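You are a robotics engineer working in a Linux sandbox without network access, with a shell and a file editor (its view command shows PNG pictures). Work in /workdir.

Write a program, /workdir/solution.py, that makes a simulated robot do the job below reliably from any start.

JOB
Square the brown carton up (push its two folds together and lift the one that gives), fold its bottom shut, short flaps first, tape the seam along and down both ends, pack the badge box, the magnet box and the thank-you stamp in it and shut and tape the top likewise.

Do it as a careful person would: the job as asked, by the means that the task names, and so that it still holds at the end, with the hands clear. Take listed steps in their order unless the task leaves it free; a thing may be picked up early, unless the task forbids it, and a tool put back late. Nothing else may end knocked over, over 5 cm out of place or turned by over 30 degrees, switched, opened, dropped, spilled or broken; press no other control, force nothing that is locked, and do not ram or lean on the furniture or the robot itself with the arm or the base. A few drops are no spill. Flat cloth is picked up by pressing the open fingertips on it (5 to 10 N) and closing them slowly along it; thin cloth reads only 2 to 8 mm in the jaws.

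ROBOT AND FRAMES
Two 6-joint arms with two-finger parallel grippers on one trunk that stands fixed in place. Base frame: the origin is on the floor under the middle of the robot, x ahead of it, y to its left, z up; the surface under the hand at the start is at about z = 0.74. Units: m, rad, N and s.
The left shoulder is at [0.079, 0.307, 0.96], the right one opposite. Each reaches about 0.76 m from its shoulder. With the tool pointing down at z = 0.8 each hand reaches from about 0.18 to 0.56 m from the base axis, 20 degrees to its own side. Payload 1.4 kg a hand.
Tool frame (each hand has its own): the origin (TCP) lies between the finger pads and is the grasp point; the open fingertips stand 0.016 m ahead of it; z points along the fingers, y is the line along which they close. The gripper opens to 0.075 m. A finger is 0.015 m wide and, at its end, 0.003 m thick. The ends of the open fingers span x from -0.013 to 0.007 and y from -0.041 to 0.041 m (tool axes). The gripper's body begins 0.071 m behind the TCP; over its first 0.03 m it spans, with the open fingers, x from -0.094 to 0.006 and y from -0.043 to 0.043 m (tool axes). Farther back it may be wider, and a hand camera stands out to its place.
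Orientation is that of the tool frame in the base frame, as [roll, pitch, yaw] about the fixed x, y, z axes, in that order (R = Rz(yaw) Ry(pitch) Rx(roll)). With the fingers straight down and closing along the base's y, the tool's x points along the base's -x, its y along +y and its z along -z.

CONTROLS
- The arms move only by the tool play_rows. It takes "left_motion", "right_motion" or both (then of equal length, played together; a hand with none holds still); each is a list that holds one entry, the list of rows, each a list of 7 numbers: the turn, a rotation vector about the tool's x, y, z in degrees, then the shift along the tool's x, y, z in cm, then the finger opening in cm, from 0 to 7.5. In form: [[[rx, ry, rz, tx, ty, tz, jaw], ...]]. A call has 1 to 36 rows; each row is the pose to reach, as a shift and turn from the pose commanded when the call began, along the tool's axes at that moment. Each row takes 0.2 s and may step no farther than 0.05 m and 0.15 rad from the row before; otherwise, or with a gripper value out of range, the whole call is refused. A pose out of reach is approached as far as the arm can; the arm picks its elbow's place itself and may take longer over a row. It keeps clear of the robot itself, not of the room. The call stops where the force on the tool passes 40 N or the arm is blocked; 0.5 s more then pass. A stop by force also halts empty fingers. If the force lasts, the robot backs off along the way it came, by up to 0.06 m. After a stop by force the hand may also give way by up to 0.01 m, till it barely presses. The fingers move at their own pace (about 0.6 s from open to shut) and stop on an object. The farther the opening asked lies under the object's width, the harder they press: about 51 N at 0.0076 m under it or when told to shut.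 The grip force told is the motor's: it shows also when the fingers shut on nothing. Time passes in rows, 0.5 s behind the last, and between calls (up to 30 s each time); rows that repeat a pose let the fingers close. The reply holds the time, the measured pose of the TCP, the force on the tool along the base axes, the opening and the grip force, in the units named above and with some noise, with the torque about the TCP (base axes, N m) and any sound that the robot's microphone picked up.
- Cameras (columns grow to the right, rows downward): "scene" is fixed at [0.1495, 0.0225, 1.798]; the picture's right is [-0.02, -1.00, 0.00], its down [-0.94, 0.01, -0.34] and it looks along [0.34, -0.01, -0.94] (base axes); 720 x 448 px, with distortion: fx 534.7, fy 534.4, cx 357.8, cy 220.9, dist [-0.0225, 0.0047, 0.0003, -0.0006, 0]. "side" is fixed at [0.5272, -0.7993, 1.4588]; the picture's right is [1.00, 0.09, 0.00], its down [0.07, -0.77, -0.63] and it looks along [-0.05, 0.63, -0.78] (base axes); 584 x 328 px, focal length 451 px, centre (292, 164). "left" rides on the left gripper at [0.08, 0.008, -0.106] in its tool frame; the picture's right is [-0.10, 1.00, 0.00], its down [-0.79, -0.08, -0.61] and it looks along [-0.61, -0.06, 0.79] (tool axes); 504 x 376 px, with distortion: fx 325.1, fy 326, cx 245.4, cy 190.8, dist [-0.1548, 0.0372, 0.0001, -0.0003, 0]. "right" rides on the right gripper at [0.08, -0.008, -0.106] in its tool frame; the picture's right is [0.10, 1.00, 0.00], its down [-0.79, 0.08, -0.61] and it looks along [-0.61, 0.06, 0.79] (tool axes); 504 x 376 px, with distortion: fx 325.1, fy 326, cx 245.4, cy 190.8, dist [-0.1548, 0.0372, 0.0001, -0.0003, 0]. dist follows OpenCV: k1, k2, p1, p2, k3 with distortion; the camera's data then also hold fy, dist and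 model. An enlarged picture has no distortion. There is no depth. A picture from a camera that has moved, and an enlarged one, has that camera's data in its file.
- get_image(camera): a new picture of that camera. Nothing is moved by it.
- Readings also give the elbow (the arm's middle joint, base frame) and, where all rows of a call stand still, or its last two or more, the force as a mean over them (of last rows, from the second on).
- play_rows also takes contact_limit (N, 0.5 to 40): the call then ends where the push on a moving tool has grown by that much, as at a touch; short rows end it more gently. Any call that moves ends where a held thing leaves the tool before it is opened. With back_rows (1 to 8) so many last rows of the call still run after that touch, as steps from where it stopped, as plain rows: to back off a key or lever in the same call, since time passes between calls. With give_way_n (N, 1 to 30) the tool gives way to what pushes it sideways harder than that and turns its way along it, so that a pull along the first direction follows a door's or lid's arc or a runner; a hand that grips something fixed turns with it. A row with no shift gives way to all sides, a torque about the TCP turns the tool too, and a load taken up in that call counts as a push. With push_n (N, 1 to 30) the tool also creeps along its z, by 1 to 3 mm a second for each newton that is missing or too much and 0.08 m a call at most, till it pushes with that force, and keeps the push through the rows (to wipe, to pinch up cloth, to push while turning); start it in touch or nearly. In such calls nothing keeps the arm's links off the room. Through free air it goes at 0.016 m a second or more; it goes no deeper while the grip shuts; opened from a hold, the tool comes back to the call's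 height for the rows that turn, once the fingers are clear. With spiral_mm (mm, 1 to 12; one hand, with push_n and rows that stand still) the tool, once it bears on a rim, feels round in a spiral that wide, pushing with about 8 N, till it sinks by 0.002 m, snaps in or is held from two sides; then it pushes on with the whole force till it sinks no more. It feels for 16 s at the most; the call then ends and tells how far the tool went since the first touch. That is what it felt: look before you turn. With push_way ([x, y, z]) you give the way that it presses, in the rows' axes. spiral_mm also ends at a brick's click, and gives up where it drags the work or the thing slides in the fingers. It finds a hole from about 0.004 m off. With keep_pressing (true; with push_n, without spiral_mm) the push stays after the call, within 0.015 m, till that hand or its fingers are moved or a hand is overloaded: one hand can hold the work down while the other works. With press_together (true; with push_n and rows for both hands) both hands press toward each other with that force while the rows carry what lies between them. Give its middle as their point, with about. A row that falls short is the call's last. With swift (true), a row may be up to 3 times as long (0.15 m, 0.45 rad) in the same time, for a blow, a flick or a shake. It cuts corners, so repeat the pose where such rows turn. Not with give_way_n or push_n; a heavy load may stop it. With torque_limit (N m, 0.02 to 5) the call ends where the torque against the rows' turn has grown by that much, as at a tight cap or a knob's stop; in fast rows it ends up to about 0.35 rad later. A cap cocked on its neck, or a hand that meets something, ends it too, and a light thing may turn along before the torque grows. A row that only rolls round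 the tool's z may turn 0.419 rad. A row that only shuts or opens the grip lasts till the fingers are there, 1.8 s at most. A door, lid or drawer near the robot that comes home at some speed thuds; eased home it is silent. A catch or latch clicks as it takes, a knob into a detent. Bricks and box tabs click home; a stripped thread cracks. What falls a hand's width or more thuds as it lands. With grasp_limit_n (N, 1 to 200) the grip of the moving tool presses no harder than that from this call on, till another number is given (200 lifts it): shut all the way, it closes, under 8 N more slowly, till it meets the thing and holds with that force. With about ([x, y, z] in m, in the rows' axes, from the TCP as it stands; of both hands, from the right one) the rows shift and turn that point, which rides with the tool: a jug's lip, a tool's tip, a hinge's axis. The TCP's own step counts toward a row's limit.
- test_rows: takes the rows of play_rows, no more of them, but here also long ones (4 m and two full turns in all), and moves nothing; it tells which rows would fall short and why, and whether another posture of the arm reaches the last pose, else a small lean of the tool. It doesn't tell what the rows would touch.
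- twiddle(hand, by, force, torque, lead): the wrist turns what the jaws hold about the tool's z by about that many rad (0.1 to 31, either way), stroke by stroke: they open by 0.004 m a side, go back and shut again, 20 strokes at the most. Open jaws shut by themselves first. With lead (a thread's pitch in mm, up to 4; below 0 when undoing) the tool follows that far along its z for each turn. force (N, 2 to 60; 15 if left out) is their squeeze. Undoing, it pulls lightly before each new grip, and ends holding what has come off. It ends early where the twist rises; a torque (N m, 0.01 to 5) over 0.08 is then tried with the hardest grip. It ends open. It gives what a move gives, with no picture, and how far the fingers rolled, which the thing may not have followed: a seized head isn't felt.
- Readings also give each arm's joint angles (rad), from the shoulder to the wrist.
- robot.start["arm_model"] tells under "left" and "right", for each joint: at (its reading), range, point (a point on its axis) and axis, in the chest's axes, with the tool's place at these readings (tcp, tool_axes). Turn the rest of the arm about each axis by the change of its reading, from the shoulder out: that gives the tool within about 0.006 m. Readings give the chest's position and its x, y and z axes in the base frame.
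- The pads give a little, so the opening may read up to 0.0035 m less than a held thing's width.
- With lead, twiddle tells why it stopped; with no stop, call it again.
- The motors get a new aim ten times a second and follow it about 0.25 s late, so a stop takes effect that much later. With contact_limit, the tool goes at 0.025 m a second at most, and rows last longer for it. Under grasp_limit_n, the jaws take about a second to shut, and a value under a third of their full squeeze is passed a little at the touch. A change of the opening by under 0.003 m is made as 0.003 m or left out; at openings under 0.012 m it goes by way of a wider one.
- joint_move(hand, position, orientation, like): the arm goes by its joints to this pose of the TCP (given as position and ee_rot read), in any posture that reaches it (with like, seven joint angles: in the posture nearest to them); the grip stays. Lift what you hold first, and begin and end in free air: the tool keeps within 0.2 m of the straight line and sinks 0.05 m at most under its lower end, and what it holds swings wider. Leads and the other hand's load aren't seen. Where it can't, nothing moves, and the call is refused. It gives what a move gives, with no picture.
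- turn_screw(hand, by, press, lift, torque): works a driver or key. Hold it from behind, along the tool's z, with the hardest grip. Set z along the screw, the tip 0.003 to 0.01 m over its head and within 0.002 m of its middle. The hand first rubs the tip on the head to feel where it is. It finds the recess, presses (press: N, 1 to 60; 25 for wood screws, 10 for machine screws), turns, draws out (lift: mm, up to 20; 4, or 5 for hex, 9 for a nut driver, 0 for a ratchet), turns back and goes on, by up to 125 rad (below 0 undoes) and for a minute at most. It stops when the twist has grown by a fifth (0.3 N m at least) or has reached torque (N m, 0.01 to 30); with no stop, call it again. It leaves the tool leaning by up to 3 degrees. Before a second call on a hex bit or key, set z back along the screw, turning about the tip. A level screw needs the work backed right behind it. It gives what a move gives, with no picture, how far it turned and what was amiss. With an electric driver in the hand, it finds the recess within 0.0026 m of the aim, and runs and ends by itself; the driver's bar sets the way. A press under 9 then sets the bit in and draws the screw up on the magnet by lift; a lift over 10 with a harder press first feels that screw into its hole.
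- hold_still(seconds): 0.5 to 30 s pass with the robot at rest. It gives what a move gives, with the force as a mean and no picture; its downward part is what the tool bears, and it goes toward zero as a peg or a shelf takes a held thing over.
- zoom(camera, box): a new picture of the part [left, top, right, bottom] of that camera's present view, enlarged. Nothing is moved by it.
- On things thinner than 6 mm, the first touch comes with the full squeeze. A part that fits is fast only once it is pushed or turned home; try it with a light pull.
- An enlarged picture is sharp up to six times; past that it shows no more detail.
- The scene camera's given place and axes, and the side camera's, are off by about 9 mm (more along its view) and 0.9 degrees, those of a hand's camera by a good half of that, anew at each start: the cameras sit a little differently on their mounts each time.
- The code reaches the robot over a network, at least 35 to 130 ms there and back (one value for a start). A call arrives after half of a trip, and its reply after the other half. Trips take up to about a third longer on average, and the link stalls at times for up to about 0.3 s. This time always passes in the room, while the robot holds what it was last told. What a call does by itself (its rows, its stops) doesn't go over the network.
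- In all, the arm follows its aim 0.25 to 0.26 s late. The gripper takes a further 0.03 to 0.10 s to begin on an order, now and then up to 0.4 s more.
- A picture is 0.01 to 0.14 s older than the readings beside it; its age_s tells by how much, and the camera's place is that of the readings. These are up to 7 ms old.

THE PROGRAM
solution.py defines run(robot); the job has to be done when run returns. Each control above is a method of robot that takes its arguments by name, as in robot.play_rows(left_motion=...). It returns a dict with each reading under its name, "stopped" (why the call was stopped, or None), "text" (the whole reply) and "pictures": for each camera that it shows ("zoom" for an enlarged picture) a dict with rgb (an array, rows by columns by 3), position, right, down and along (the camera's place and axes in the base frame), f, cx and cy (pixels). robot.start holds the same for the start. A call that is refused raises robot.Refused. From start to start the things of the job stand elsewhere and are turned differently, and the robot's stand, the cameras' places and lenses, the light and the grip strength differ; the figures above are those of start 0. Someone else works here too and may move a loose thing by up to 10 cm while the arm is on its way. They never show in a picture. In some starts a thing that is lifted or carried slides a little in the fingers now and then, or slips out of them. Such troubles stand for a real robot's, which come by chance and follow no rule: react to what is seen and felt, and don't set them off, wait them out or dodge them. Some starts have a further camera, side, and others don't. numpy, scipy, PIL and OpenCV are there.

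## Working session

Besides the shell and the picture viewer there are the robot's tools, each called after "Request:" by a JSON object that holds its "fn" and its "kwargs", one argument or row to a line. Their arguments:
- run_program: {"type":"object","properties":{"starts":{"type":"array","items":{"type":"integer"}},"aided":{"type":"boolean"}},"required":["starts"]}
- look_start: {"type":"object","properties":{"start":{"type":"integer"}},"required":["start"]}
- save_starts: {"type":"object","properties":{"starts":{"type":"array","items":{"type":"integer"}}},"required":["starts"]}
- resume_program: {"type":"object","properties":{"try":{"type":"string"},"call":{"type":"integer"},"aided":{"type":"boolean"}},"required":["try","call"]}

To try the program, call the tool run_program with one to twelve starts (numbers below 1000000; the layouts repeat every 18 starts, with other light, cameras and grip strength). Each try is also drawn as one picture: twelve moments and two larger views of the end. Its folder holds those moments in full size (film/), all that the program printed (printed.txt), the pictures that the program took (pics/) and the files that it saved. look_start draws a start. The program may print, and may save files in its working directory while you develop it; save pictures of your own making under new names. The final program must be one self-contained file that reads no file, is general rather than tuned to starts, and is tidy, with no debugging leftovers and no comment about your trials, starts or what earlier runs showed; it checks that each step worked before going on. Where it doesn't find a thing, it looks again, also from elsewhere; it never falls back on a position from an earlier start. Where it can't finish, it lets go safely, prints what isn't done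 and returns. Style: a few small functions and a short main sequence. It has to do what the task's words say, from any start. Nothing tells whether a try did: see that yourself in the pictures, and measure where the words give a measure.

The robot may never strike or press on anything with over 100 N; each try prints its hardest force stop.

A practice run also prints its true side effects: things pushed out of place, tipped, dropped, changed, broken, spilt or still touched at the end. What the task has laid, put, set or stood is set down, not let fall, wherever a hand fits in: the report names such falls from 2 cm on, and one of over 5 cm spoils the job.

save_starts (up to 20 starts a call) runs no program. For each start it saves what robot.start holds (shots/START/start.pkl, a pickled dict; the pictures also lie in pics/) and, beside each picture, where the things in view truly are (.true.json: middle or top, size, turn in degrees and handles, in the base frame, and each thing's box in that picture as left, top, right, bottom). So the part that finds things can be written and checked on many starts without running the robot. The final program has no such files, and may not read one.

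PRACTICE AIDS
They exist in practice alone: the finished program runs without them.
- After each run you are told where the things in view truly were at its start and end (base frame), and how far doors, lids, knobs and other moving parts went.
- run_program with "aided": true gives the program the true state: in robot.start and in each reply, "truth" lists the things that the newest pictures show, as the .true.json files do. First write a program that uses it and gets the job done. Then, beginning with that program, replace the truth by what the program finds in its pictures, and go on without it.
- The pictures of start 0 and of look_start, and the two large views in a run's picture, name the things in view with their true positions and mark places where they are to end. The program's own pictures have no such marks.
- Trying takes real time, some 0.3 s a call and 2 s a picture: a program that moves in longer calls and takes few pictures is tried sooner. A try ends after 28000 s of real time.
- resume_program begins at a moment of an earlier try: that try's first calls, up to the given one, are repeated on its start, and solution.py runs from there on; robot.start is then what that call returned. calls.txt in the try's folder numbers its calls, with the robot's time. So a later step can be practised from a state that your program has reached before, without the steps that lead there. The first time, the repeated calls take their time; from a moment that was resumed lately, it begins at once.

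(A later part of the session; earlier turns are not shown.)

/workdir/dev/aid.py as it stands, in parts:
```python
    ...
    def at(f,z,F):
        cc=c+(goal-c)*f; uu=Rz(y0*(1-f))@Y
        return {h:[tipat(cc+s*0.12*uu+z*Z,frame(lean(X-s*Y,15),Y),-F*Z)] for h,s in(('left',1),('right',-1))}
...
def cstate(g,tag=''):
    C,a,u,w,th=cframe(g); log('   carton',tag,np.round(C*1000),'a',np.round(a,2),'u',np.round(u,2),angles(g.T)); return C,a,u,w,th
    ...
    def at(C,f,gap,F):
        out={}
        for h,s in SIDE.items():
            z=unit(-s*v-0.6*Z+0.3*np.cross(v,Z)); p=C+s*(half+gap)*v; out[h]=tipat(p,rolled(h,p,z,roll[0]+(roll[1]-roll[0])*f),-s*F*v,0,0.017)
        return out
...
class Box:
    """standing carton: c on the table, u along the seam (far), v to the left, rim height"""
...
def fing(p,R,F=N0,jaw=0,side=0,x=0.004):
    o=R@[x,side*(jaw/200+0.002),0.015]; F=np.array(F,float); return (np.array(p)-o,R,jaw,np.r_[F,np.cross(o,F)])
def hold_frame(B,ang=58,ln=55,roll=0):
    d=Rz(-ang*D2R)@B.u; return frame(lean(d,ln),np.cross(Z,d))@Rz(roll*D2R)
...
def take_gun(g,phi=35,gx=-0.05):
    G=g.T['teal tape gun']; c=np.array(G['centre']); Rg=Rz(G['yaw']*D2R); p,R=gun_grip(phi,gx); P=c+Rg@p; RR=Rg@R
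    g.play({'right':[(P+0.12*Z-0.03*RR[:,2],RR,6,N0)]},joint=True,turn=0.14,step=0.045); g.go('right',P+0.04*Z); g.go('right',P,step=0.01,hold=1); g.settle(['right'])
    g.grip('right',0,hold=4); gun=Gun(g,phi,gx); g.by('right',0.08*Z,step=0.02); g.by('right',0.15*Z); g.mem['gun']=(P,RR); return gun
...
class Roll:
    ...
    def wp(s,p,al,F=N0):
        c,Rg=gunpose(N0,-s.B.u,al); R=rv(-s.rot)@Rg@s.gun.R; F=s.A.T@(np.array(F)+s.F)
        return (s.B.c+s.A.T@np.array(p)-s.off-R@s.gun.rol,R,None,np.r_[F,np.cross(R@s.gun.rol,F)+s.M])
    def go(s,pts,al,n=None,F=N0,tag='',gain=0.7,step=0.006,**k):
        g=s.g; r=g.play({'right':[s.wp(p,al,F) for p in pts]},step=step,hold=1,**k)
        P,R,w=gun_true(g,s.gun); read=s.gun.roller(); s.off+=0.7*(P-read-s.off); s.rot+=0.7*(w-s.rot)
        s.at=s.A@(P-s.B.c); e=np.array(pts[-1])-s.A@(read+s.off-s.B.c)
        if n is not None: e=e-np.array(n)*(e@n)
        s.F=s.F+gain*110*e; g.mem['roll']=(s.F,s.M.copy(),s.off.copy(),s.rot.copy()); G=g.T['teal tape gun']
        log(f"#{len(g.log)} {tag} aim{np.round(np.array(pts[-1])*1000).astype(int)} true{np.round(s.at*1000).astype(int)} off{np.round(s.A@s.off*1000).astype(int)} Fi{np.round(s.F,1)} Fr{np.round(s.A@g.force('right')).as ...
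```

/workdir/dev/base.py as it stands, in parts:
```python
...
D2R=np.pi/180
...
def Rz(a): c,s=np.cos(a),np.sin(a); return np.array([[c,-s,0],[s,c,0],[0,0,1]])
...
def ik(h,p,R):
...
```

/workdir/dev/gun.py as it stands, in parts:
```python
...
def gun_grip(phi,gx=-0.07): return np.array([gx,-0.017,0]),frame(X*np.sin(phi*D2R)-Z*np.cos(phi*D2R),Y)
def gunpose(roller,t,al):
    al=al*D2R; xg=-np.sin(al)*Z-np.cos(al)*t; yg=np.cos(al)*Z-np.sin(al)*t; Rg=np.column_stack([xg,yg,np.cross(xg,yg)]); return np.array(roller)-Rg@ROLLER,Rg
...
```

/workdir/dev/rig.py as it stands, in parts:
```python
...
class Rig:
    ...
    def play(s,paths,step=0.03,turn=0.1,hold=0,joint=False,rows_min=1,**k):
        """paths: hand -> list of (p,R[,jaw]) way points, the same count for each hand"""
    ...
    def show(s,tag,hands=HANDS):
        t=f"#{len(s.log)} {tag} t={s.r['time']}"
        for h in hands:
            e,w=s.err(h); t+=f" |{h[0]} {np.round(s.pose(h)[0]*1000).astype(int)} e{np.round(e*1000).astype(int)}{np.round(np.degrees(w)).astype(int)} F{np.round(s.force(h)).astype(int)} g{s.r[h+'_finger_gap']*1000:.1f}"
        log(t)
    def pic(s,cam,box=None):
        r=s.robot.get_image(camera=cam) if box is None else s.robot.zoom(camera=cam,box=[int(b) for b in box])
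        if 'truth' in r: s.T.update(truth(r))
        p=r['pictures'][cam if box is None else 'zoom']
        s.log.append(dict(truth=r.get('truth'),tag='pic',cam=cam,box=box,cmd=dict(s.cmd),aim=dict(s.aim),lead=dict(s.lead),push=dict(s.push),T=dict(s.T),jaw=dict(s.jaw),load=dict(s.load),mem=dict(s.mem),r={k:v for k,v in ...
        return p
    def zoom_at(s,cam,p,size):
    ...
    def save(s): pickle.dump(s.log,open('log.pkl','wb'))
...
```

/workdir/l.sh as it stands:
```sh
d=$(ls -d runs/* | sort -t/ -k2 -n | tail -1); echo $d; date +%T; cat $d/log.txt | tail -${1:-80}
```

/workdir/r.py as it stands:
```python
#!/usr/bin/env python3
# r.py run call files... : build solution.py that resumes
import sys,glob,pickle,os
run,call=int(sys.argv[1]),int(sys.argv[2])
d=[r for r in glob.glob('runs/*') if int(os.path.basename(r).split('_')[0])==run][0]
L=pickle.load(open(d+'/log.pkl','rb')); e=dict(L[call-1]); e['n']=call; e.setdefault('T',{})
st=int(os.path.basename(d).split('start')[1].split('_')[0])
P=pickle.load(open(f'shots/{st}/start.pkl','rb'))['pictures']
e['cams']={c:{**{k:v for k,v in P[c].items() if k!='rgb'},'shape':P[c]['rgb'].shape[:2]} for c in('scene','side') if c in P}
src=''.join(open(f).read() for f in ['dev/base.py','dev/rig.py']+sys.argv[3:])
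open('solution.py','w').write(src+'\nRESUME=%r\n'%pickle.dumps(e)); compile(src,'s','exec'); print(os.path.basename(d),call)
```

```bash
cd /workdir; cat runs/045_start1/log.txt | cut -c1-260; cat runs/045_start1/calls.txt | tail -20; ls runs/045_start1 runs/045_start1/pics | head -60; cat m.py; cat dev/e19.py
```

```text
   carton  [363. -33. 866.] a [-0. -0. -1.] u [0.96 0.29 0.  ] bB=-5 fB=-0 lB=99 rB=100 bT=0 fT=-0 lT=0 rT=-0 bW=93 lW=87 rW=87
#99 right d=0.019 t=157.1 |l [321  41 912] e[ 1 -1 -4][-1  0  1] F[-3  9 -1] g0.0 |r [361 -99 974] e[  2 -13  -8][-3  0 -1] F[ 0 -9 -1] g0.0
   carton  [364. -31. 868.] a [-0.01  0.02 -1.  ] u [ 0.96  0.29 -0.  ] bB=26 fB=15 lB=94 rB=93 bT=0 fT=-0 lT=0 rT=-0 bW=93 lW=87 rW=87
#102 right d=0.023 t=158.0 |l [321  40 912] e[ 1 -2 -3][-1  0  1] F[-3  8 -2] g0.0 |r [360 -96 974] e[  1 -10  -8][-3  0 -2] F[ 0 -8  0] g0.0
   carton  [364. -31. 868.] a [-0.01  0.02 -1.  ] u [ 0.96  0.29 -0.  ] bB=29 fB=15 lB=94 rB=93 bT=0 fT=-0 lT=0 rT=-0 bW=93 lW=87 rW=87
#105 right d=0.037 t=158.9 |l [323  37 916] e[ 3 -5  0][-2  0  1] F[-3 10 -2] g0.0 |r [359 -86 976] e[ 0 -1 -6][-1  0  0] F[ 0 -9  1] g0.0
   carton  [366. -34. 869.] a [-0.01  0.03 -1.  ] u [ 0.96  0.27 -0.  ] bB=40 fB=13 lB=90 rB=88 bT=0 fT=-0 lT=0 rT=-0 bW=92 lW=88 rW=88
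#108 down t=160.8 |l [323  43 919] e[ 4 -2  3][-2 -1  1] F[2 0 0] g0.0 |r [353 -69 931] e[ 0 -4 -2][-1  1  0] F[-1 -2 16] g0.0
   carton  [366. -38. 866.] a [-0. -0. -1.] u [0.96 0.27 0.  ] bB=90 fB=8 lB=90 rB=90 bT=6 fT=0 lT=0 rT=-0 bW=93 lW=87 rW=87
#111 swap t=164.0 |l [315  60 978] e[-1  2 -3][0 1 0] F[-2  1 -2] g0.0 |r [ 372 -141  912] e[-3 -2 -3][-1  1  0] F[-1  1  2] g0.0
   carton  [365. -38. 866.] a [-0. -0. -1.] u [0.96 0.26 0.  ] bB=46 fB=3 lB=90 rB=89 bT=1 fT=0 lT=0 rT=-0 bW=93 lW=87 rW=87
#115 left d=0.012 t=166.7 |l [331  26 976] e[ 0 18 -6][4 0 1] F[-2  9  1] g0.0 |r [ 369 -121  914] e[ 0 -2 -2][0 0 0] F[ 1 -6  2] g0.0
   carton  [368. -29. 866.] a [-0. -0. -1.] u [0.98 0.2  0.  ] bB=46 fB=16 lB=90 rB=89 bT=2 fT=0 lT=0 rT=-0 bW=93 lW=87 rW=87
#118 left d=0.014 t=167.6 |l [331  26 976] e[ 0 17 -5][4 0 1] F[-3 12  0] g0.0 |r [ 368 -121  914] e[-1 -1 -2][0 0 0] F[ 2 -8  4] g0.0
   carton  [368. -29. 866.] a [-0. -0. -1.] u [0.98 0.2  0.  ] bB=46 fB=17 lB=90 rB=89 bT=2 fT=0 lT=0 rT=-0 bW=93 lW=87 rW=87
#121 left d=0.020 t=168.5 |l [332  21 978] e[ 2 12 -4][3 0 2] F[-2 11  0] g0.0 |r [ 368 -120  914] e[-1 -1 -2][0 0 0] F[  2 -10   2] g0.0
   carton  [368. -29. 868.] a [-0.    0.02 -1.  ] u [0.98 0.2  0.  ] bB=46 fB=23 lB=90 rB=89 bT=-0 fT=0 lT=0 rT=-0 bW=93 lW=87 rW=87
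#124 left d=0.028 t=169.4 |l [334  14 980] e[ 4  5 -2][ 2 -1  2] F[-3 11  1] g0.0 |r [ 368 -120  914] e[-1  0 -2][0 1 0] F[  3 -10   2] g0.0
   carton  [368. -28. 869.] a [-0.01  0.04 -1.  ] u [ 0.98  0.2  -0.  ] bB=46 fB=31 lB=90 rB=89 bT=-2 fT=0 lT=0 rT=-0 bW=93 lW=87 rW=87
#127 down t=172.1 |l [338 -10 941] e[ 3 -4 12][-2 -1  1] F[-1 -2 11] g0.0 |r [ 369 -122  914] e[-1  1 -1][0 0 0] F[0 0 0] g0.0
   carton  [365. -24. 866.] a [-0. -0. -1.] u [0.98 0.2  0.  ] bB=46 fB=90 lB=90 rB=90 bT=0 fT=0 lT=0 rT=-0 bW=92 lW=88 rW=88
#131 both t=175.6 |l [338 -11 941] e[ 3 -6 12][-2 -2  0] F[ 0 -1 11] g0.0 |r [387 -66 928] e[-7 -3 -2][0 3 0] F[ 1  0 11] g0.0
   carton  [365. -23. 866.] a [-0. -0. -1.] u [0.98 0.2  0.  ] bB=90 fB=90 lB=90 rB=90 bT=-0 fT=0 lT=0 rT=-0 bW=92 lW=88 rW=88
#134 spread t=178.3 |l [314 -38 937] e[3 1 9][ 0 -1  1] F[ 0  2 15] g74.9 |r [393 -64 925] e[-1 -2 -5][ 0  1 -1] F[-1 -1 12] g0.0
   carton  [370. -51. 864.] a [-0.    0.02 -1.  ] u [0.98 0.2  0.  ] bB=90 fB=90 lB=91 rB=90 bT=19 fT=0 lT=0 rT=-0 bW=92 lW=88 rW=88
#137 held t=179.8 |l [313 -38 937] e[3 1 9][ 0 -1  1] F[-1  2 15] g74.9 |r [ 411 -111  973] e[ 3 -1  2][ 0 -1 -1] F[ 0  1 -2] g0.0
   carton  [370. -51. 864.] a [-0.    0.02 -1.  ] u [0.98 0.2  0.  ] bB=90 fB=90 lB=91 rB=90 bT=19 fT=0 lT=0 rT=0 bW=92 lW=88 rW=88
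120 167.7 s get_image
121 168.5 s play_rows
122 168.6 s get_image
123 168.6 s get_image
124 169.4 s play_rows
125 169.5 s get_image
126 169.5 s get_image
127 172.1 s play_rows
128 172.2 s get_image
129 172.2 s get_image
130 174.0 s play_rows
131 175.6 s play_rows
132 175.6 s get_image
133 175.7 s get_image
134 178.3 s play_rows
135 178.4 s get_image
136 178.4 s get_image
137 179.8 s play_rows
138 179.9 s get_image
139 179.9 s get_image
runs/045_start1:
calls.txt
film
film.png
log.pkl
log.txt
pics
printed.txt
solution.py

runs/045_start1/pics:
118_scene.json
118_scene.png
119_side.json
119_side.png
120_scene.json
120_scene.png
125_side.json
125_side.png
126_scene.json
126_scene.png
128_side.json
128_side.png
129_scene.json
129_scene.png
131_side.json
131_side.png
132_scene.json
132_scene.png
134_side.json
134_side.png
135_scene.json
135_scene.png
137_side.json
137_side.png
138_scene.json
138_scene.png
141_side.json
141_side.png
142_scene.json
142_scene.png
144_side.json
144_side.png
145_scene.json
145_scene.png
147_side.json
147_side.png
148_scene.json
148_scene.png
150_side.json
150_side.png
151_scene.json
151_scene.png
153_side.json
153_side.png
154_scene.json
154_scene.png
157_side.json
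157_side.png
158_scene.json
#!/usr/bin/env python3
# montage: m.py [-r run] [-c cols] [-w width] [-s start] [-e end] [-k pattern]
import sys,glob,os,argparse
from PIL import Image,ImageDraw
a=argparse.ArgumentParser(); a.add_argument('-r',default=None); a.add_argument('-c',type=int,default=3); a.add_argument('-w',type=int,default=500)
a.add_argument('-s',type=int,default=0); a.add_argument('-e',type=int,default=None); a.add_argument('-k',default=''); a.add_argument('-o',default='v/m.png'); a.add_argument('-d',default='pics'); a.add_argument('-i',default=None); a.add_argument('-t',type=int,default=1)
a=a.parse_args()
runs=sorted(glob.glob('runs/*'),key=lambda s:int(os.path.basename(s).split('_')[0]))
d=runs[-1] if a.r is None else [r for r in runs if int(os.path.basename(r).split('_')[0])==int(a.r)][0]
fs=[f for f in glob.glob(f'{d}/{a.d}/*.png') if not os.path.basename(f).startswith('000_') and any(k in os.path.basename(f) for k in a.k.split(','))]
def key(f):
    b=os.path.basename(f).split('_')[0]
    return (int(b) if b.isdigit() else 0,f)
fs.sort(key=key)
fs=fs[a.s:a.e:a.t] if a.i is None else [fs[int(i)] for i in a.i.split(',')]
h=int(a.w*0.66); n=len(fs); rows=(n+a.c-1)//a.c
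W=Image.new('RGB',(a.w*min(a.c,n),h*rows))
for i,f in enumerate(fs):
    im=Image.open(f).convert('RGB'); k=min(a.w/im.width,h/im.height); im=im.resize((int(im.width*k),int(im.height*k)),Image.LANCZOS)
    ImageDraw.Draw(im).text((3,3),os.path.basename(f)[:-4],fill=(255,255,0))
    W.paste(im,((i%a.c)*a.w,(i//a.c)*h))
W.save(a.o); print(d,n,W.size)
def run(robot):
    g=Rig(robot); B=Box(g,0.917); gun=Gun(g); t=-B.u; h='right'
    def wp(u,z,F=N0,al=50): return gun.wp(B.at(u,0.006,z),t,al,F)
    def see(tag,p=B.at(-0.09,0,-0.01)):
        g.zoom_at('scene',p,0.2); g.zoom_at('side',p,0.16); cstate(g); gun.say(tag)
    g.play({'left':[(g.aim['left'][0]+0.02*Z+0.02*B.v,g.aim['left'][1],None,N0)]}); g.by('left',0.1*B.v+0.02*Z); cstate(g)
    g.go('left',*look_pose('left',B.at(0.1,0,-0.01),-B.v-0.55*B.u-0.5*Z,0.22),joint=True,hold=2); g.pic('left'); g.show('look')
    R=hold_frame(B,80,50)
    g.play({'left':[fing(B.at(0,0.12,0.06),R,N0,7.5)]},joint=True); g.play({'left':[fing(B.at(0,0.058,0.01),R,N0,7.5),fing(B.at(0,0.058,0.004),R,-16*Z,7.5)]},rows_min=3,hold=1); g.show('press')
    g.play({h:[wp(0.035,0.0115,-8*Z+3*t),wp(-0.1105,0.0115,-8*Z+3*t)]},step=0.008,hold=1); see('near end')
    g.play({h:[wp(-0.1105-0.0115*np.sin(a),0.0115*np.cos(a),-6*(t*np.sin(a)+Z*np.cos(a))+3*(t*np.cos(a)-Z*np.sin(a))) for a in(0.5,1.0,1.57)]},step=0.005,rows_min=2,hold=1); see('corner')
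    g.play({h:[wp(-0.122,-0.05,-5*t-3*Z)]},step=0.005,hold=1); see('down')
    for al in(58,66,74):
        g.play({h:[wp(-0.122,-0.05,-6*t-3*Z,al)]},turn=0.03,hold=1); see(f'al {al}')
    g.play({h:[wp(-0.15,-0.05,N0,70)]},step=0.005,hold=1); see('off')
    g.save()
```

View /workdir/start0/pics/000_scene.png

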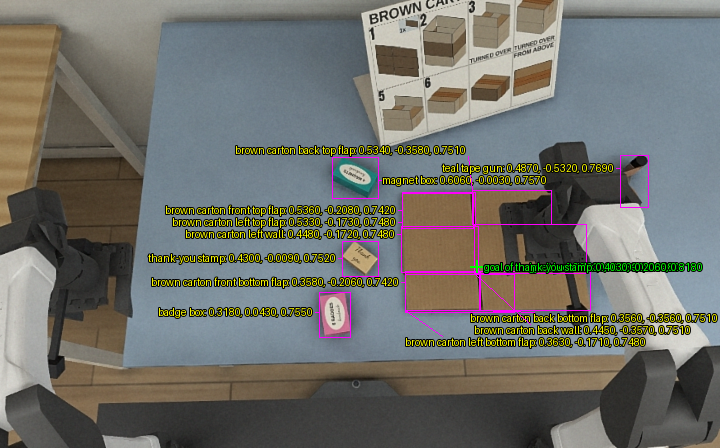

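View /workdir/v/lay0.png

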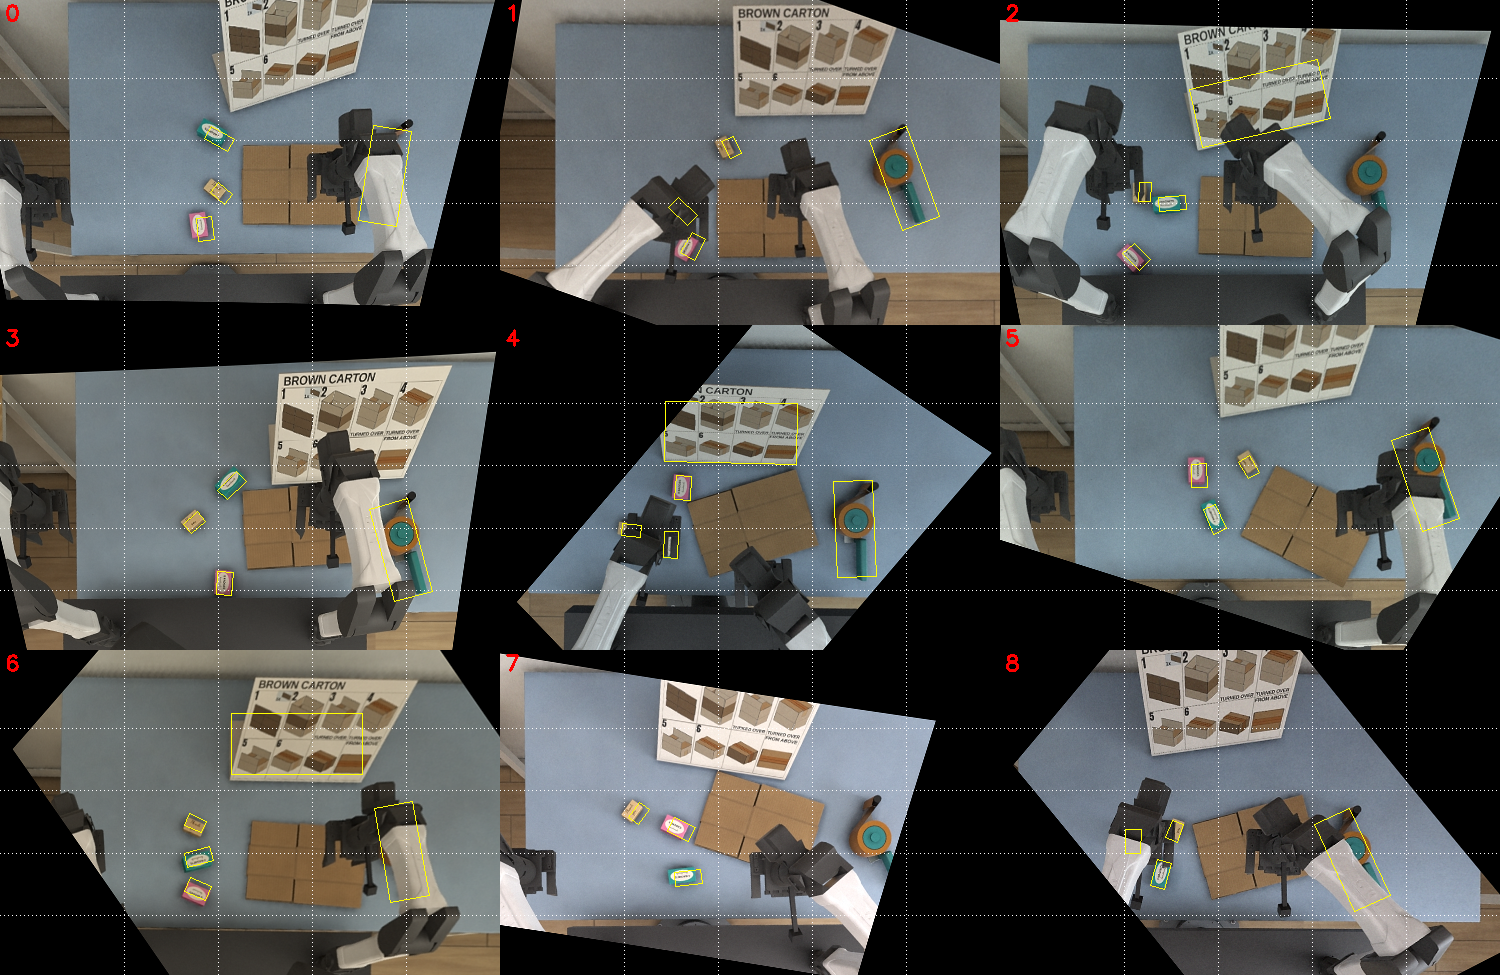

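```bash
cd /workdir; ./m.py -r 45 -s -2 -c 2 -w 700; for r in 40 41 42; do d=$(ls -d runs/0${r}_*); echo $d; cat $d/log.txt | cut -c1-220 | head -50; done
```

```text
runs/045_start1 2 (1400, 462)
runs/040_start1
   carton  [395.  24. 866.] a [-0. -0. -1.] u [0.9  0.44 0.  ] bB=90 fB=90 lB=90 rB=90 bT=8 fT=-2 lT=0 rT=-0 bW=89 lW=91 rW=91
   carton  [394.  26. 866.] a [-0. -0. -1.] u [0.9  0.44 0.  ] bB=90 fB=90 lB=90 rB=90 bT=7 fT=-0 lT=0 rT=-0 bW=89 lW=91 rW=91
#131 ready t=187.3 |r [ 430   42 1067] e[-1  0  1][0 0 0] F[-2 -1 -5] g21.8
      rol [528.  91. 883.] M [-0.13, 0.23, 0.03] true [0.478, 0.07, 1.023] [0.863, 1.183] 29.0 92 cart [0.361, 0.095, 0.866] -155.0 []
   carton  [394.  26. 866.] a [-0. -0. -1.] u [0.9  0.44 0.  ] bB=90 fB=90 lB=90 rB=90 bT=7 fT=-0 lT=0 rT=-0 bW=89 lW=91 rW=91
#136 wall t=189.9 |r [ 411   32 1072] e[5 3 6][ 1 -2  0] F[ 7  3 -2] g21.8
      rol [518.  84. 894.] M [0.32, -0.47, -0.07] true [0.463, 0.061, 1.032] [0.875, 1.189] 28.0 92 cart [0.361, 0.095, 0.866] -155.0 []
  !! 137 heard rip
   carton  [394.  26. 866.] a [-0. -0. -1.] u [0.9  0.44 0.  ] bB=90 fB=90 lB=90 rB=90 bT=7 fT=-0 lT=0 rT=-0 bW=89 lW=91 rW=91
#141 up t=192.4 |r [ 409   30 1102] e[3 1 1][ 0 -1  0] F[ 3  3 -5] g21.8
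      rol [510.  79. 919.] M [0.24, -0.49, 0.0] true [0.46, 0.059, 1.059] [0.9, 1.218] 28.0 92 cart [0.361, 0.095, 0.866] -155.0 []
  !! 142 the left forearm leant on something, up to 4 N 
  !! 142 heard rip, rip
   carton  [394.  26. 866.] a [-0. -0. -1.] u [0.9  0.44 0.  ] bB=90 fB=90 lB=90 rB=90 bT=7 fT=-0 lT=0 rT=-0 bW=89 lW=91 rW=91
#146 top t=196.9 |r [ 365    1 1107] e[15 -1 -6][-1 -3 -2] F[6 1 4] g21.8
      rol [475.  41. 928.] M [0.22, -0.42, -0.02] true [0.419, 0.027, 1.069] [0.913, 1.225] 23.0 90 cart [0.361, 0.095, 0.866] -155.0 []
  !! 147 the left forearm leant on something, up to 8 N 
   carton  [394.  26. 866.] a [-0. -0. -1.] u [0.9  0.44 0.  ] bB=90 fB=90 lB=90 rB=90 bT=7 fT=-0 lT=0 rT=-0 bW=89 lW=91 rW=91
#151 top2 t=198.9 |r [ 351  -13 1108] e[23 -4 -5][-1 -2 -4] F[7 0 4] g21.8
      rol [461.  24. 927.] M [0.2, -0.31, 0.04] true [0.407, 0.01, 1.069] [0.913, 1.226] 22.0 90 cart [0.361, 0.095, 0.866] -155.0 []
runs/041_start1
   carton  [394.  26. 866.] a [-0. -0. -1.] u [0.9  0.44 0.  ] bB=90 fB=90 lB=90 rB=90 bT=7 fT=-0 lT=0 rT=-0 bW=89 lW=91 rW=91
  !! 154 the left forearm leant on something, up to 5 N 
   carton  [392.  32. 866.] a [-0. -0. -1.] u [0.91 0.43 0.  ] bB=90 fB=83 lB=90 rB=90 bT=-0 fT=4 lT=0 rT=-0 bW=89 lW=91 rW=91
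#159 look t=207.0 |l [472 145 961] e[3 0 0][ 0 -1  0] F[-3  0 -1] g60.5 |r [ 341  -12 1108] e[13 -3 -4][-1 -2 -2] F[3 0 3] g21.8
#161 press t=212.1 |l [347  90 924] e[-14   0  -3][-2  5  1] F[-2  5 24] g74.9 |r [ 342  -15 1107] e[15 -6 -6][-2 -3 -3] F[ 2 -3  4] g21.8
  !! 162 heard snap
   carton  [400.  15. 864.] a [-0.    0.01 -1.  ] u [0.91 0.42 0.  ] bB=90 fB=84 lB=90 rB=90 bT=18 fT=-14 lT=0 rT=-0 bW=89 lW=91 rW=91
#166 near end t=217.0 |r [ 203  -71 1107] e[ 9 -6 -6][-3 -1 -4] F[ 3 -2  7] g21.8
      rol [307. -40. 922.] M [-0.13, -1.18, -0.39] true [0.26, -0.054, 1.068] [0.909, 1.227] 12.0 85 cart [0.368, 0.084, 0.865] -156.0 []
   carton  [400.  14. 863.] a [-0.    0.01 -1.  ] u [0.91 0.43 0.  ] bB=79 fB=84 lB=89 rB=89 bT=18 fT=-14 lT=0 rT=-0 bW=89 lW=91 rW=91
#171 corner t=219.3 |r [ 206  -70 1106] e[23  0  5][ 0 -9 -3] F[ 1 -1 -2] g21.8
      rol [335. -27. 940.] M [-0.12, 0.42, 0.0] true [0.265, -0.051, 1.074] [0.922, 1.225] 13.0 85 cart [0.368, 0.084, 0.864] -156.0 []
   carton  [400.  13. 863.] a [-0.    0.01 -1.  ] u [0.91 0.42 0.  ] bB=85 fB=84 lB=89 rB=89 bT=18 fT=-15 lT=0 rT=-0 bW=89 lW=91 rW=91
#176 down t=222.6 |r [ 211  -66 1077] e[28  4 27][  3 -16  -1] F[0 0 2] g21.8
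      rol [359. -13. 932.] M [-0.08, -0.18, -0.15] true [0.274, -0.044, 1.056] [0.916, 1.195] 16.0 85 cart [0.368, 0.083, 0.864] -156.0 []
   carton  [400.  13. 863.] a [-0.    0.01 -1.  ] u [0.9  0.43 0.  ] bB=86 fB=84 lB=90 rB=89 bT=19 fT=-15 lT=0 rT=-0 bW=89 lW=91 rW=91
#181 al 58 t=224.6 |r [ 244  -51 1090] e[37  7 25][  4 -19  -1] F[-1 -1 -1] g21.8
      rol [379.  -3. 931.] M [-0.14, -0.36, -0.18] true [0.305, -0.03, 1.062] [0.915, 1.209] 15.0 84 cart [0.368, 0.083, 0.864] -156.0 []
   carton  [400.  13. 863.] a [-0.    0.01 -1.  ] u [0.9  0.43 0.  ] bB=86 fB=84 lB=90 rB=89 bT=19 fT=-15 lT=0 rT=-0 bW=89 lW=91 rW=91
#186 al 66 t=226.7 |r [ 275  -37 1103] e[42  9 29][  5 -21   0] F[-1 -2  0] g21.8
      rol [395.   4. 931.] M [-0.16, -0.46, -0.23] true [0.333, -0.017, 1.069] [0.915, 1.223] 14.0 84 cart [0.368, 0.083, 0.864] -156.0 []
   carton  [401.  13. 863.] a [-0.    0.01 -1.  ] u [0.9  0.43 0.  ] bB=86 fB=84 lB=90 rB=89 bT=19 fT=-15 lT=0 rT=-0 bW=89 lW=91 rW=91
#191 al 74 t=228.8 |r [ 306  -23 1113] e[47 10 33][  7 -24   1] F[-2 -3  1] g21.8
      rol [413.  13. 931.] M [-0.25, -0.67, -0.29] true [0.362, -0.004, 1.074] [0.914, 1.233] 13.0 83 cart [0.368, 0.083, 0.864] -156.0 []
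   carton  [401.  13. 863.] a [-0.    0.01 -1.  ] u [0.9  0.43 0.  ] bB=88 fB=84 lB=90 rB=90 bT=19 fT=-15 lT=0 rT=-0 bW=89 lW=91 rW=91
#196 off t=231.8 |r [ 248  -46 1112] e[27  5 35][  6 -19   1] F[ 2 -2  4] g21.8
      rol [349.  -6. 928.] M [-0.27, -0.96, -0.33] true [0.303, -0.03, 1.072] [0.912, 1.232] 11.0 82 cart [0.368, 0.083, 0.864] -156.0 []
runs/042_start1
   carton  [395.  24. 866.] a [-0. -0. -1.] u [0.9  0.44 0.  ] bB=90 fB=90 lB=90 rB=90 bT=8 fT=-2 lT=0 rT=-0 bW=89 lW=91 rW=91
#117 hold t=166.8 |l [336   7 938] e[ 0 -2  8][-2 -1  0] F[ 0 -1 15] g74.9 |r [ 298 -360 1062] e[-2  0  2][0 0 0] F[1 0 1] g0.0
   carton  [394.  28. 866.] a [-0. -0. -1.] u [0.89 0.46 0.  ] bB=90 fB=90 lB=90 rB=90 bT=4 fT=0 lT=0 rT=-0 bW=92 lW=88 rW=88
  ?? unreachable right [0.4453 0.0537 1.1171] [0.0288 0.7778 0.7066 1.5641 0.3887 0.7217]
#130  aim[160   0  35] true[152  14  30] off[-3  5 -3] Fi[0. 0. 0.] Fr[-3  0 -5] yaw5 tilt93 al49 box[2 0] 
#133  aim[150   0 -45] true[147   7 -40] off[-5  5 -3] Fi[0. 0. 0.] Fr[ 1 -1 -3] yaw3 tilt91 al51 box[2 0] 
#134  aim[140   0 -45] true[146   6 -43] off[-5  5 -4] Fi[-0.5 -0.4 -0.2] Fr[ 5 -1 -3] yaw2 tilt91 al49 box[2 0] 
#135  aim[135   0 -45] true[147   2 -39] off[-4  6 -4] Fi[-1.4 -0.6 -0.6] Fr[ 7  0 -2] yaw1 tilt90 al48 box[2 0] 
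#138  aim[122   0 -45] true[142   1 -31] off[-2  7 -2] Fi[-1.4 -0.6 -1.6] Fr[ 9  0 -2] yaw-0 tilt90 al46 box[2 0] 
#139  aim[122   0 -45] true[133   1 -32] off[-1  7  0] Fi[-1.4 -0.7 -2.6] Fr[ 3  2 -2] yaw-0 tilt90 al48 box[-6 -1] 
#140  aim[122   0 -30] true[130  -2 -26] off[0 7 0] Fi[-1.4 -0.5 -2.9] Fr[ 5  1 -4] yaw-0 tilt90 al49 box[-6 -1] 
#141  aim[122   0 -15] true[123  -4 -21] off[ 0  6 -2] Fi[-1.4 -0.3 -2.5] Fr[ 5  2 -4] yaw-0 tilt90 al51 box[-6 -1] 
#142  aim[122   0   0] true[119  -4 -10] off[ 0  4 -2] Fi[-1.4 -0.1 -1.8] Fr[ 4  0 -6] yaw-0 tilt90 al52 box[-6 -1] rip
#143  aim[120   0   6] true[110  -1 -13] off[ 1  4 -2] Fi[-1.8  0.  -1.1] Fr[ 6  0 -7] yaw-0 tilt91 al53 box[-14   1] 
#144  aim[115   0  11] true[ 95  -2 -15] off[ 0  4 -2] Fi[-1.2  0.1 -1.3] Fr[ 5  0 -5] yaw-0 tilt90 al56 box[-28   1] 
#145  aim[100   0  12] true[ 90   0 -14] off[ 1  6 -1] Fi[-0.4  0.2 -1.3] Fr[ 8 -1 -1] yaw-0 tilt91 al54 box[-35   2] 
#146  aim[85  0 12] true[ 79  -1 -14] off[3 7 0] Fi[ 0.1  0.4 -1.3] Fr[ 7  1 -2] yaw-0 tilt90 al53 box[-47   0] 
#147  aim[70  0 12] true[ 72 -10 -13] off[2 8 0] Fi[-0.1  1.1 -1.3] Fr[10  0 -2] yaw-3 tilt88 al52 box[-51  -2] 
   carton  [348.   1. 866.] a [-0. -0. -1.] u [0.87 0.5  0.  ] bB=90 fB=90 lB=90 rB=90 bT=2 fT=-0 lT=0 rT=-0 bW=91 lW=89 rW=89
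```

View /workdir/v/m.png

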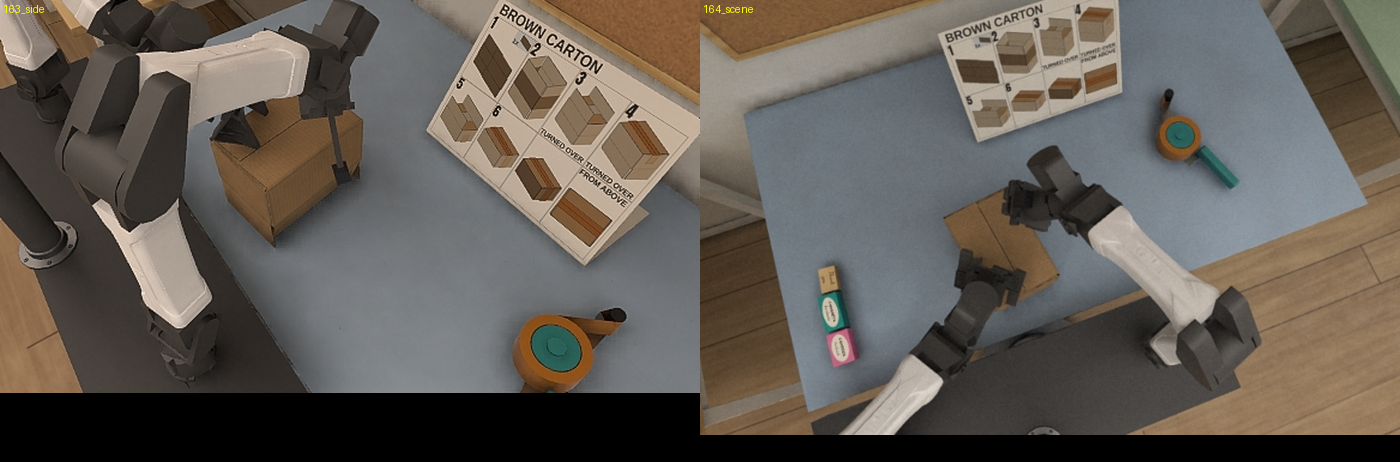

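```bash
cd /workdir; cat dev/t_gun.py; cat > /tmp/t.py <<'E'
exec(open('dev/base.py').read()); exec(open('dev/gun.py').read())
def chk(c,az,phi,gx,pts,rim=0.917):
    u=Rz(az*D2R)@X; p,R=gun_grip(phi,gx); out=[]
    for (uu,z,al) in pts:
        C,Rg=gunpose(np.array([c[0],c[1],rim+z])+uu*u,-u,al); q,m=ik('right',C+Rg@p,Rg@R); out.append((uu,z,al,np.round(C+Rg@p,3),np.round(q,2),round(m,2)))
    return out
pts=[(0.15,0.03,70),(0.135,-0.045,80),(0.122,-0.045,80),(0.122,-0.03,74),(0.122,-0.01,60),(0.118,0.008,50),(0.11,0.0115,45),(0,0.0115,45),(-0.11,0.0115,45),(-0.122,0,42),(-0.122,-0.05,42),(-0.122,-0.05,55)]
for r in chk((0.37,-0.051),11,35,-0.05,pts): print(*r)
E
python3 /tmp/t.py
```

```text
exec(open('dev/base.py').read())
import glob
guns=[]
for s in range(18):
    t=[t for t in json.load(open(f'shots/{s}/pics/000_scene.true.json'))['things']+json.load(open(f'shots/{s}/pics/000_side.true.json'))['things'] if 'gun' in t['name']]
    guns.append(t[0] if t else None)
def grip(phi,gx=-0.07): return np.array([gx,-0.017,0]),frame(X*np.sin(phi)-Z*np.cos(phi),Y)
ROLLER=np.array([0.1415,-0.051,0])
for phi in (0,15,30,45,60):
    ms=[]
    for G in guns:
        if G is None: ms.append(9); continue
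        Rg=Rz(G['yaw']*D2R); p,R=grip(phi*D2R); ms.append(ik('right',G['centre']+Rg@p,Rg@R)[1])
    print(phi,np.round(ms,2))
print([(G['centre'][:2],G['yaw'],G['size']) for G in guns if G])
def gunpose(roller,t,al):
    xg=-np.sin(al)*Z-np.cos(al)*t; yg=np.cos(al)*Z-np.sin(al)*t; Rg=np.column_stack([xg,yg,np.cross(xg,yg)]); return roller-Rg@ROLLER,Rg
for phi in (0,15,30,45,60):
  p,R=grip(phi*D2R)
  for az in (180,200,225,250,270,160,135):
    t=Rz(az*D2R)@X; best=[]
    for cx in np.arange(0.3,0.56,0.05):
      for cy in np.arange(-0.35,0.16,0.05):
        m=9
        for zt in (0.845,0.92):
          for s,dz,al in ((-0.125,-0.045,45),(-0.125,0.012,45),(0,0.012,45),(0.125,0.012,45),(0.125,-0.045,45),(0.13,-0.045,75)):
            c,Rg=gunpose(np.array([cx,cy,zt+dz])+s*t,t,al*D2R); m=min(m,ik('right',c+Rg@p,Rg@R)[1])
        best.append((round(m,2),round(cx,2),round(cy,2)))
    best.sort(reverse=True); print(phi,az,sum(b[0]>0.05 for b in best),[tuple(map(float,b)) for b in best[:4]])
0.15 0.03 70 [ 0.484 -0.029  1.139] [0.25 0.68 0.74 1.3  0.63 1.66] 0.23
0.135 -0.045 80 [ 0.503 -0.025  1.066] [0.24 0.82 0.76 1.32 0.62 1.66] 0.22
0.122 -0.045 80 [ 0.49  -0.028  1.066] [0.24 0.74 0.91 1.25 0.62 1.66] 0.29
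0.122 -0.03 74 [ 0.47  -0.032  1.08 ] [0.25 0.57 1.15 1.07 0.63 1.66] 0.4
0.122 -0.01 60 [ 0.425 -0.04   1.09 ] [0.25 0.25 1.62 0.68 0.64 1.66] 0.4
0.118 0.008 50 [ 0.391 -0.047  1.094] [0.26 0.05 1.88 0.44 0.66 1.66] 0.4
0.11 0.0115 45 [ 0.369 -0.051  1.088] [ 0.27 -0.06  2.05  0.29  0.67  1.66] 0.4
0 0.0115 45 [ 0.261 -0.072  1.088] [ 0.31 -0.51  2.38  0.39  0.7   1.7 ] 0.36
-0.11 0.0115 45 [ 0.153 -0.093  1.088] [ 0.45 -1.05  2.54  0.67  0.82  1.83] 0.23
-0.122 0 42 [ 0.133 -0.097  1.07 ] [ 0.54 -1.22  2.64  0.66  0.89  1.87] 0.19
-0.122 -0.05 42 [ 0.133 -0.097  1.02 ] [ 0.54 -1.32  2.85  0.56  0.89  1.87] 0.19
-0.122 -0.05 55 [ 0.17  -0.09   1.043] [ 0.4  -0.91  2.64  0.61  0.75  1.82] 0.24
```

```bash
cd /workdir; cat > dev/e21.py <<'E'
def run(robot):
    g=Rig(robot); B=Box(g,0.917); h='right'; R=hold_frame(B,58,55)
    g.play({'left':[fing(B.at(-0.052,0.008,0.008),R,-10*Z,7.5)]},hold=2); g.show('hold'); B=Box(g,0.917)
    g.play({'left':[fing(B.at(-0.052,0.004,0.008),R,-13*Z,7.5)]},hold=2); g.show('hold'); B=Box(g,0.917)
    gun=take_gun(g); g.play({h:[gun.wp(B.at(0.12,-0.2,0.05),-B.u,50)]},joint=True,turn=0.1); g.pic('scene'); K=Roll(g,gun,B); U=np.array([1.,0,0])
    K.go([(0.16,0,0.035)],72,step=0.03,gain=0); g.pic('right'); g.pic('scene'); K.go([(0.15,0,-0.05)],82,step=0.02,gain=0); K.go([(0.14,0,-0.05)],82); K.go([(0.135,0,-0.05)],82); g.pic('right'); g.pic('scene')
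    K.go([(0.122,0,-0.05)],82,U,-2*U); K.go([(0.122,0,-0.05)],82,U,-2*U)
    for z,al in((-0.04,80),(-0.03,77),(-0.02,72),(-0.01,66),(0,60)): K.go([(0.122,0,z)],al,U,-2*U+1*Z)
    for a in(0.6,1.2):
        n=np.array([np.cos(a),0,np.sin(a)]); K.go([0.1105*U+0.0115*n],55,n,-2*n+1*np.cross(n,Y))
    for u in(0.1,0.085,0.07): K.go([(u,0,0.0115)],50,Z,-4*Z-2*U)
    g.pic('right'); g.zoom_at('scene',B.at(0.07,0,0),0.2); g.zoom_at('side',B.at(0.07,0,0),0.25); cstate(g); g.save()
E
./r.py 45 139 dev/gun.py dev/aid.py dev/e21.py
```

```text
045_start1 139
```

Request:
{"fn": "resume_program", "kwargs": {
  "try": "045_start1",
  "call": 139,
  "aided": true
}}

```text
start 1: the program ran to its end; ended at 226 s after 43 calls; force stops 0; side effects: order carton back bottom is still touched; order carton front bottom is still touched; order tape gun is still touched; picture: runs/046_start1/film.png
truly, at the start (base frame, m): brown carton middle [0.357, -0.127, 0.742], turned -89.0 degrees; badge box middle [0.262, 0.081, 0.755], turned 151.0 degrees; brown carton inside top [0.312, -0.127, 0.818], turned -89.0 degrees; magnet box middle [0.373, 0.115, 0.757], turned -135.0 degrees; thank-you stamp middle [0.578, -0.041, 0.752], turned -154.0 degrees; brown carton back wall middle [0.358, -0.277, 0.751], turned to 178.0 degrees (shut 90.0, open 0.0); brown carton back bottom flap middle [0.269, -0.277, 0.751], turned to 0.0 degrees (shut 90.0, open 0.0); brown carton front bottom flap middle [0.268, -0.128, 0.742], turned to 0.0 degrees (shut 90.0, open 0.0); brown carton left wall middle [0.356, -0.092, 0.748], turned to 2.0 degrees (shut 90.0, open 0.0); brown carton back top flap middle [0.447, -0.276, 0.751], turned to 0.0 degrees (shut 90.0, open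 0.0); brown carton left bottom flap middle [0.271, -0.092, 0.748], turned to 0.0 degrees (shut 90.0, open 0.0); brown carton front top flap middle [0.445, -0.126, 0.742], turned to 0.0 degrees (shut 90.0, open 0.0); brown carton left top flap middle [0.441, -0.091, 0.748], turned to 0.0 degrees (shut 90.0, open 0.0); teal tape gun middle [0.479, -0.595, 0.769], turned 20.0 degrees
truly, at the end (base frame, m): brown carton middle [0.353, 0.021, 0.866], turned -167.0 degrees; badge box middle [0.294, 0.38, 0.755], turned 180.0 degrees; brown carton inside top [0.37, -0.055, 0.909], turned -167.0 degrees; magnet box middle [0.38, 0.38, 0.757], turned -179.0 degrees; thank-you stamp middle [0.46, 0.373, 0.752], turned 176.0 degrees; brown carton front bottom flap middle [0.361, -0.018, 0.916], turned to 90.3 degrees (shut 90.0, open 0.0); brown carton right bottom flap middle [0.295, -0.074, 0.911], turned to 90.3 degrees (shut 90.0, open 0.0); brown carton back bottom flap middle [0.372, -0.095, 0.914], turned to 90.3 degrees (shut 90.0, open 0.0); teal tape gun middle [0.384, -0.051, 1.071], turned 14.0 degrees; brown carton right wall middle [0.257, -0.08, 0.864], turned to 87.5 degrees (shut 90.0, open 0.0); brown carton left bottom flap middle [0.438, -0.039, 0.911], turned to 90.6 degrees (shut 90.0, open 0.0); brown carton back wall middle [0.38, -0.131, 0.862], turned to 92.5 degrees (shut 90.0, open 0.0); brown carton left wall middle [0.476, -0.031, 0.864], turned to 87.5 degrees (shut 90.0, open 0.0); brown carton right top flap middle [0.257, -0.077, 0.779], turned to 0.1 degrees (shut 90.0, open 0.0); brown carton back top flap middle [0.377, -0.117, 0.776], turned to 18.7 degrees (shut 90.0, open 0.0); brown carton left top flap middle [0.475, -0.029, 0.779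], turned to 0.6 degrees (shut 90.0, open 0.0)
truly, parts that move: brown carton back wall turns from 90 (shut) to 0 (open) degrees: 178 at the start, 92.5 to 178 on the way, 92.5 at the end; brown carton back bottom flap turns from 90 (shut) to 0 (open) degrees: 0 at the start, -5.3 to 90.4 on the way, 90.3 at the end; brown carton front bottom flap turns from 90 (shut) to 0 (open) degrees: 0 at the start, -0.4 to 90.3 on the way, 90.3 at the end; brown carton left wall turns from 90 (shut) to 0 (open) degrees: 2 at the start, 2 to 87.5 on the way, 87.5 at the end; brown carton back top flap turns from 90 (shut) to 0 (open) degrees: 0 at the start, -2.1 to 18.8 on the way, 18.7 at the end; brown carton left bottom flap turns from 90 (shut) to 0 (open) degrees: 0 at the start, 0 to 99.3 on the way, 90.6 at the end; brown carton front top flap turns from 90 (shut) to 0 (open) degrees: 0 at the start, -6.9 to 3 on the way, -6.8 at the end; brown carton left top flap turns from 90 (shut) to 0 (open) degrees: 0 at the start, 0 to 0.7 on the way, 0.6 at the end
```

```bash
cd /workdir; ./l.sh | cut -c1-230; ./m.py -s -7 -c 3 -w 500
```

```text
runs/046_start1
01:08:30
   carton  [370. -51. 864.] a [-0.    0.02 -1.  ] u [0.98 0.2  0.  ] bB=90 fB=90 lB=91 rB=90 bT=19 fT=-7 lT=0 rT=0 bW=92 lW=88 rW=88
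#142 hold t=181.5 |l [312 -40 940] e[2 6 3][1 0 1] F[ 0  2 10] g74.9 |r [ 408 -111  971] e[-1 -1  1][0 0 0] F[ 0  1 -1] g0.0
   carton  [370. -50. 864.] a [-0.    0.02 -1.  ] u [0.98 0.19 0.  ] bB=90 fB=90 lB=91 rB=90 bT=18 fT=-7 lT=0 rT=0 bW=92 lW=88 rW=88
#145 hold t=182.8 |l [312 -46 936] e[1 3 0][1 0 0] F[-3  5 16] g74.9 |r [ 408 -111  972] e[-1 -1  1][0 0 0] F[ 0  0 -1] g0.0
   carton  [370. -54. 864.] a [-0.01  0.02 -1.  ] u [ 0.98  0.22 -0.01] bB=90 fB=90 lB=91 rB=90 bT=19 fT=-7 lT=1 rT=0 bW=92 lW=88 rW=88
  ?? unreachable right [ 0.5    -0.0251  1.1446] [0.243  0.9405 0.2402 1.6144 0.6187 1.6105]
#158  aim[160   0  35] true[160   9  49] off[-3  2  1] Fi[0. 0. 0.] Fr[-1 -1 -3] yaw7 tilt93 al69 box[ 3 -1] 
  ?? unreachable right [ 0.5225 -0.0176  1.0606] [0.2486 1.1079 0.2402 1.6151 0.6362 1.6005]
#161  aim[150   0 -50] true[154   2 -46] off[-5  1 -1] Fi[0. 0. 0.] Fr[ 1  0 -3] yaw5 tilt91 al79 box[ 3 -1] 
  ?? unreachable right [ 0.5131 -0.0185  1.0621] [0.2519 1.0961 0.2402 1.6189 0.6398 1.6012]
#162  aim[140   0 -50] true[165   1 -21] off[-3  1 -1] Fi[-1.8 -0.1 -2.3] Fr[-2  1 -4] yaw4 tilt91 al75 box[ 3 -1] 
  ?? unreachable right [ 0.5065 -0.0191  1.0622] [0.2532 1.0925 0.2402 1.6194 0.6412 1.6048]
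#163  aim[135   0 -50] true[124  -6 -77] off[-4  2 -3] Fi[-1.   0.4 -0.2] Fr[ 1  0 -6] yaw-16 tilt89 al85 box[ 2 -1] 
#166  aim[122   0 -50] true[126  -2 -57] off[-1  2 -3] Fi[-1.   0.6  0.3] Fr[ 7  0 -3] yaw-4 tilt90 al82 box[ 2 -1] 
  ?? unreachable right [ 0.4946 -0.0227  1.0642] [0.2528 1.0156 0.3801 1.6264 0.637  1.5385]
#167  aim[122   0 -50] true[142   8 -29] off[-3  2 -2] Fi[-1.  -0.1 -1.3] Fr[ 0  0 -3] yaw10 tilt92 al78 box[ 2 -1] 
#168  aim[122   0 -40] true[123   4 -53] off[-3  1 -5] Fi[-1.  -0.3 -0.4] Fr[ 4  0 -5] yaw8 tilt91 al81 box[ 0 -1] rip
#169  aim[122   0 -30] true[122   6 -27] off[-2  2 -3] Fi[-1.  -0.7 -0.6] Fr[ 7 -2 -3] yaw5 tilt92 al77 box[ 0 -1] 
#170  aim[122   0 -20] true[123   1 -21] off[-2  2 -2] Fi[-1.  -0.9 -0.4] Fr[ 7 -1 -2] yaw2 tilt91 al72 box[ 0 -1] 
#171  aim[122   0 -10] true[122   1  -8] off[-3  3 -1] Fi[-1.  -0.9 -0.5] Fr[ 7 -2 -3] yaw1 tilt91 al66 box[ 0 -1] 
#172  aim[122   0   0] true[120  -2   2] off[-2  2  0] Fi[-1.  -0.7 -0.7] Fr[ 4 -1 -2] yaw0 tilt90 al60 box[ 0 -1] 
#173  aim[120   0   6] true[116  -3   5] off[-3  1  1] Fi[-1.  -0.5 -0.7] Fr[ 5 -1 -1] yaw0 tilt90 al56 box[ 0 -1] 
#174  aim[115   0  11] true[116  -4   8] off[-1  2  1] Fi[-1.1 -0.2 -0.6] Fr[ 5 -1  0] yaw-1 tilt90 al55 box[ 0 -1] 
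#175  aim[100   0  12] true[87  3 11] off[-1  2  2] Fi[-0.1 -0.4 -0.6] Fr[ 3 -2  3] yaw1 tilt91 al52 box[ 0 -1] rip
#176  aim[85  0 12] true[76  3 11] off[-2  3  3] Fi[ 0.5 -0.6 -0.6] Fr[ 3 -1  2] yaw1 tilt91 al52 box[ 0 -1] 
#177  aim[70  0 12] true[63  2 12] off[-2  4  3] Fi[ 1.  -0.8 -0.6] Fr[3 0 2] yaw1 tilt91 al51 box[ 0 -1] rip
   carton  [366. -55. 864.] a [-0.01  0.02 -1.  ] u [ 0.97  0.24 -0.  ] bB=90 fB=90 lB=91 rB=90 bT=19 fT=-7 lT=1 rT=0 bW=92 lW=88 rW=88
runs/046_start1 7 (1500, 990)
```

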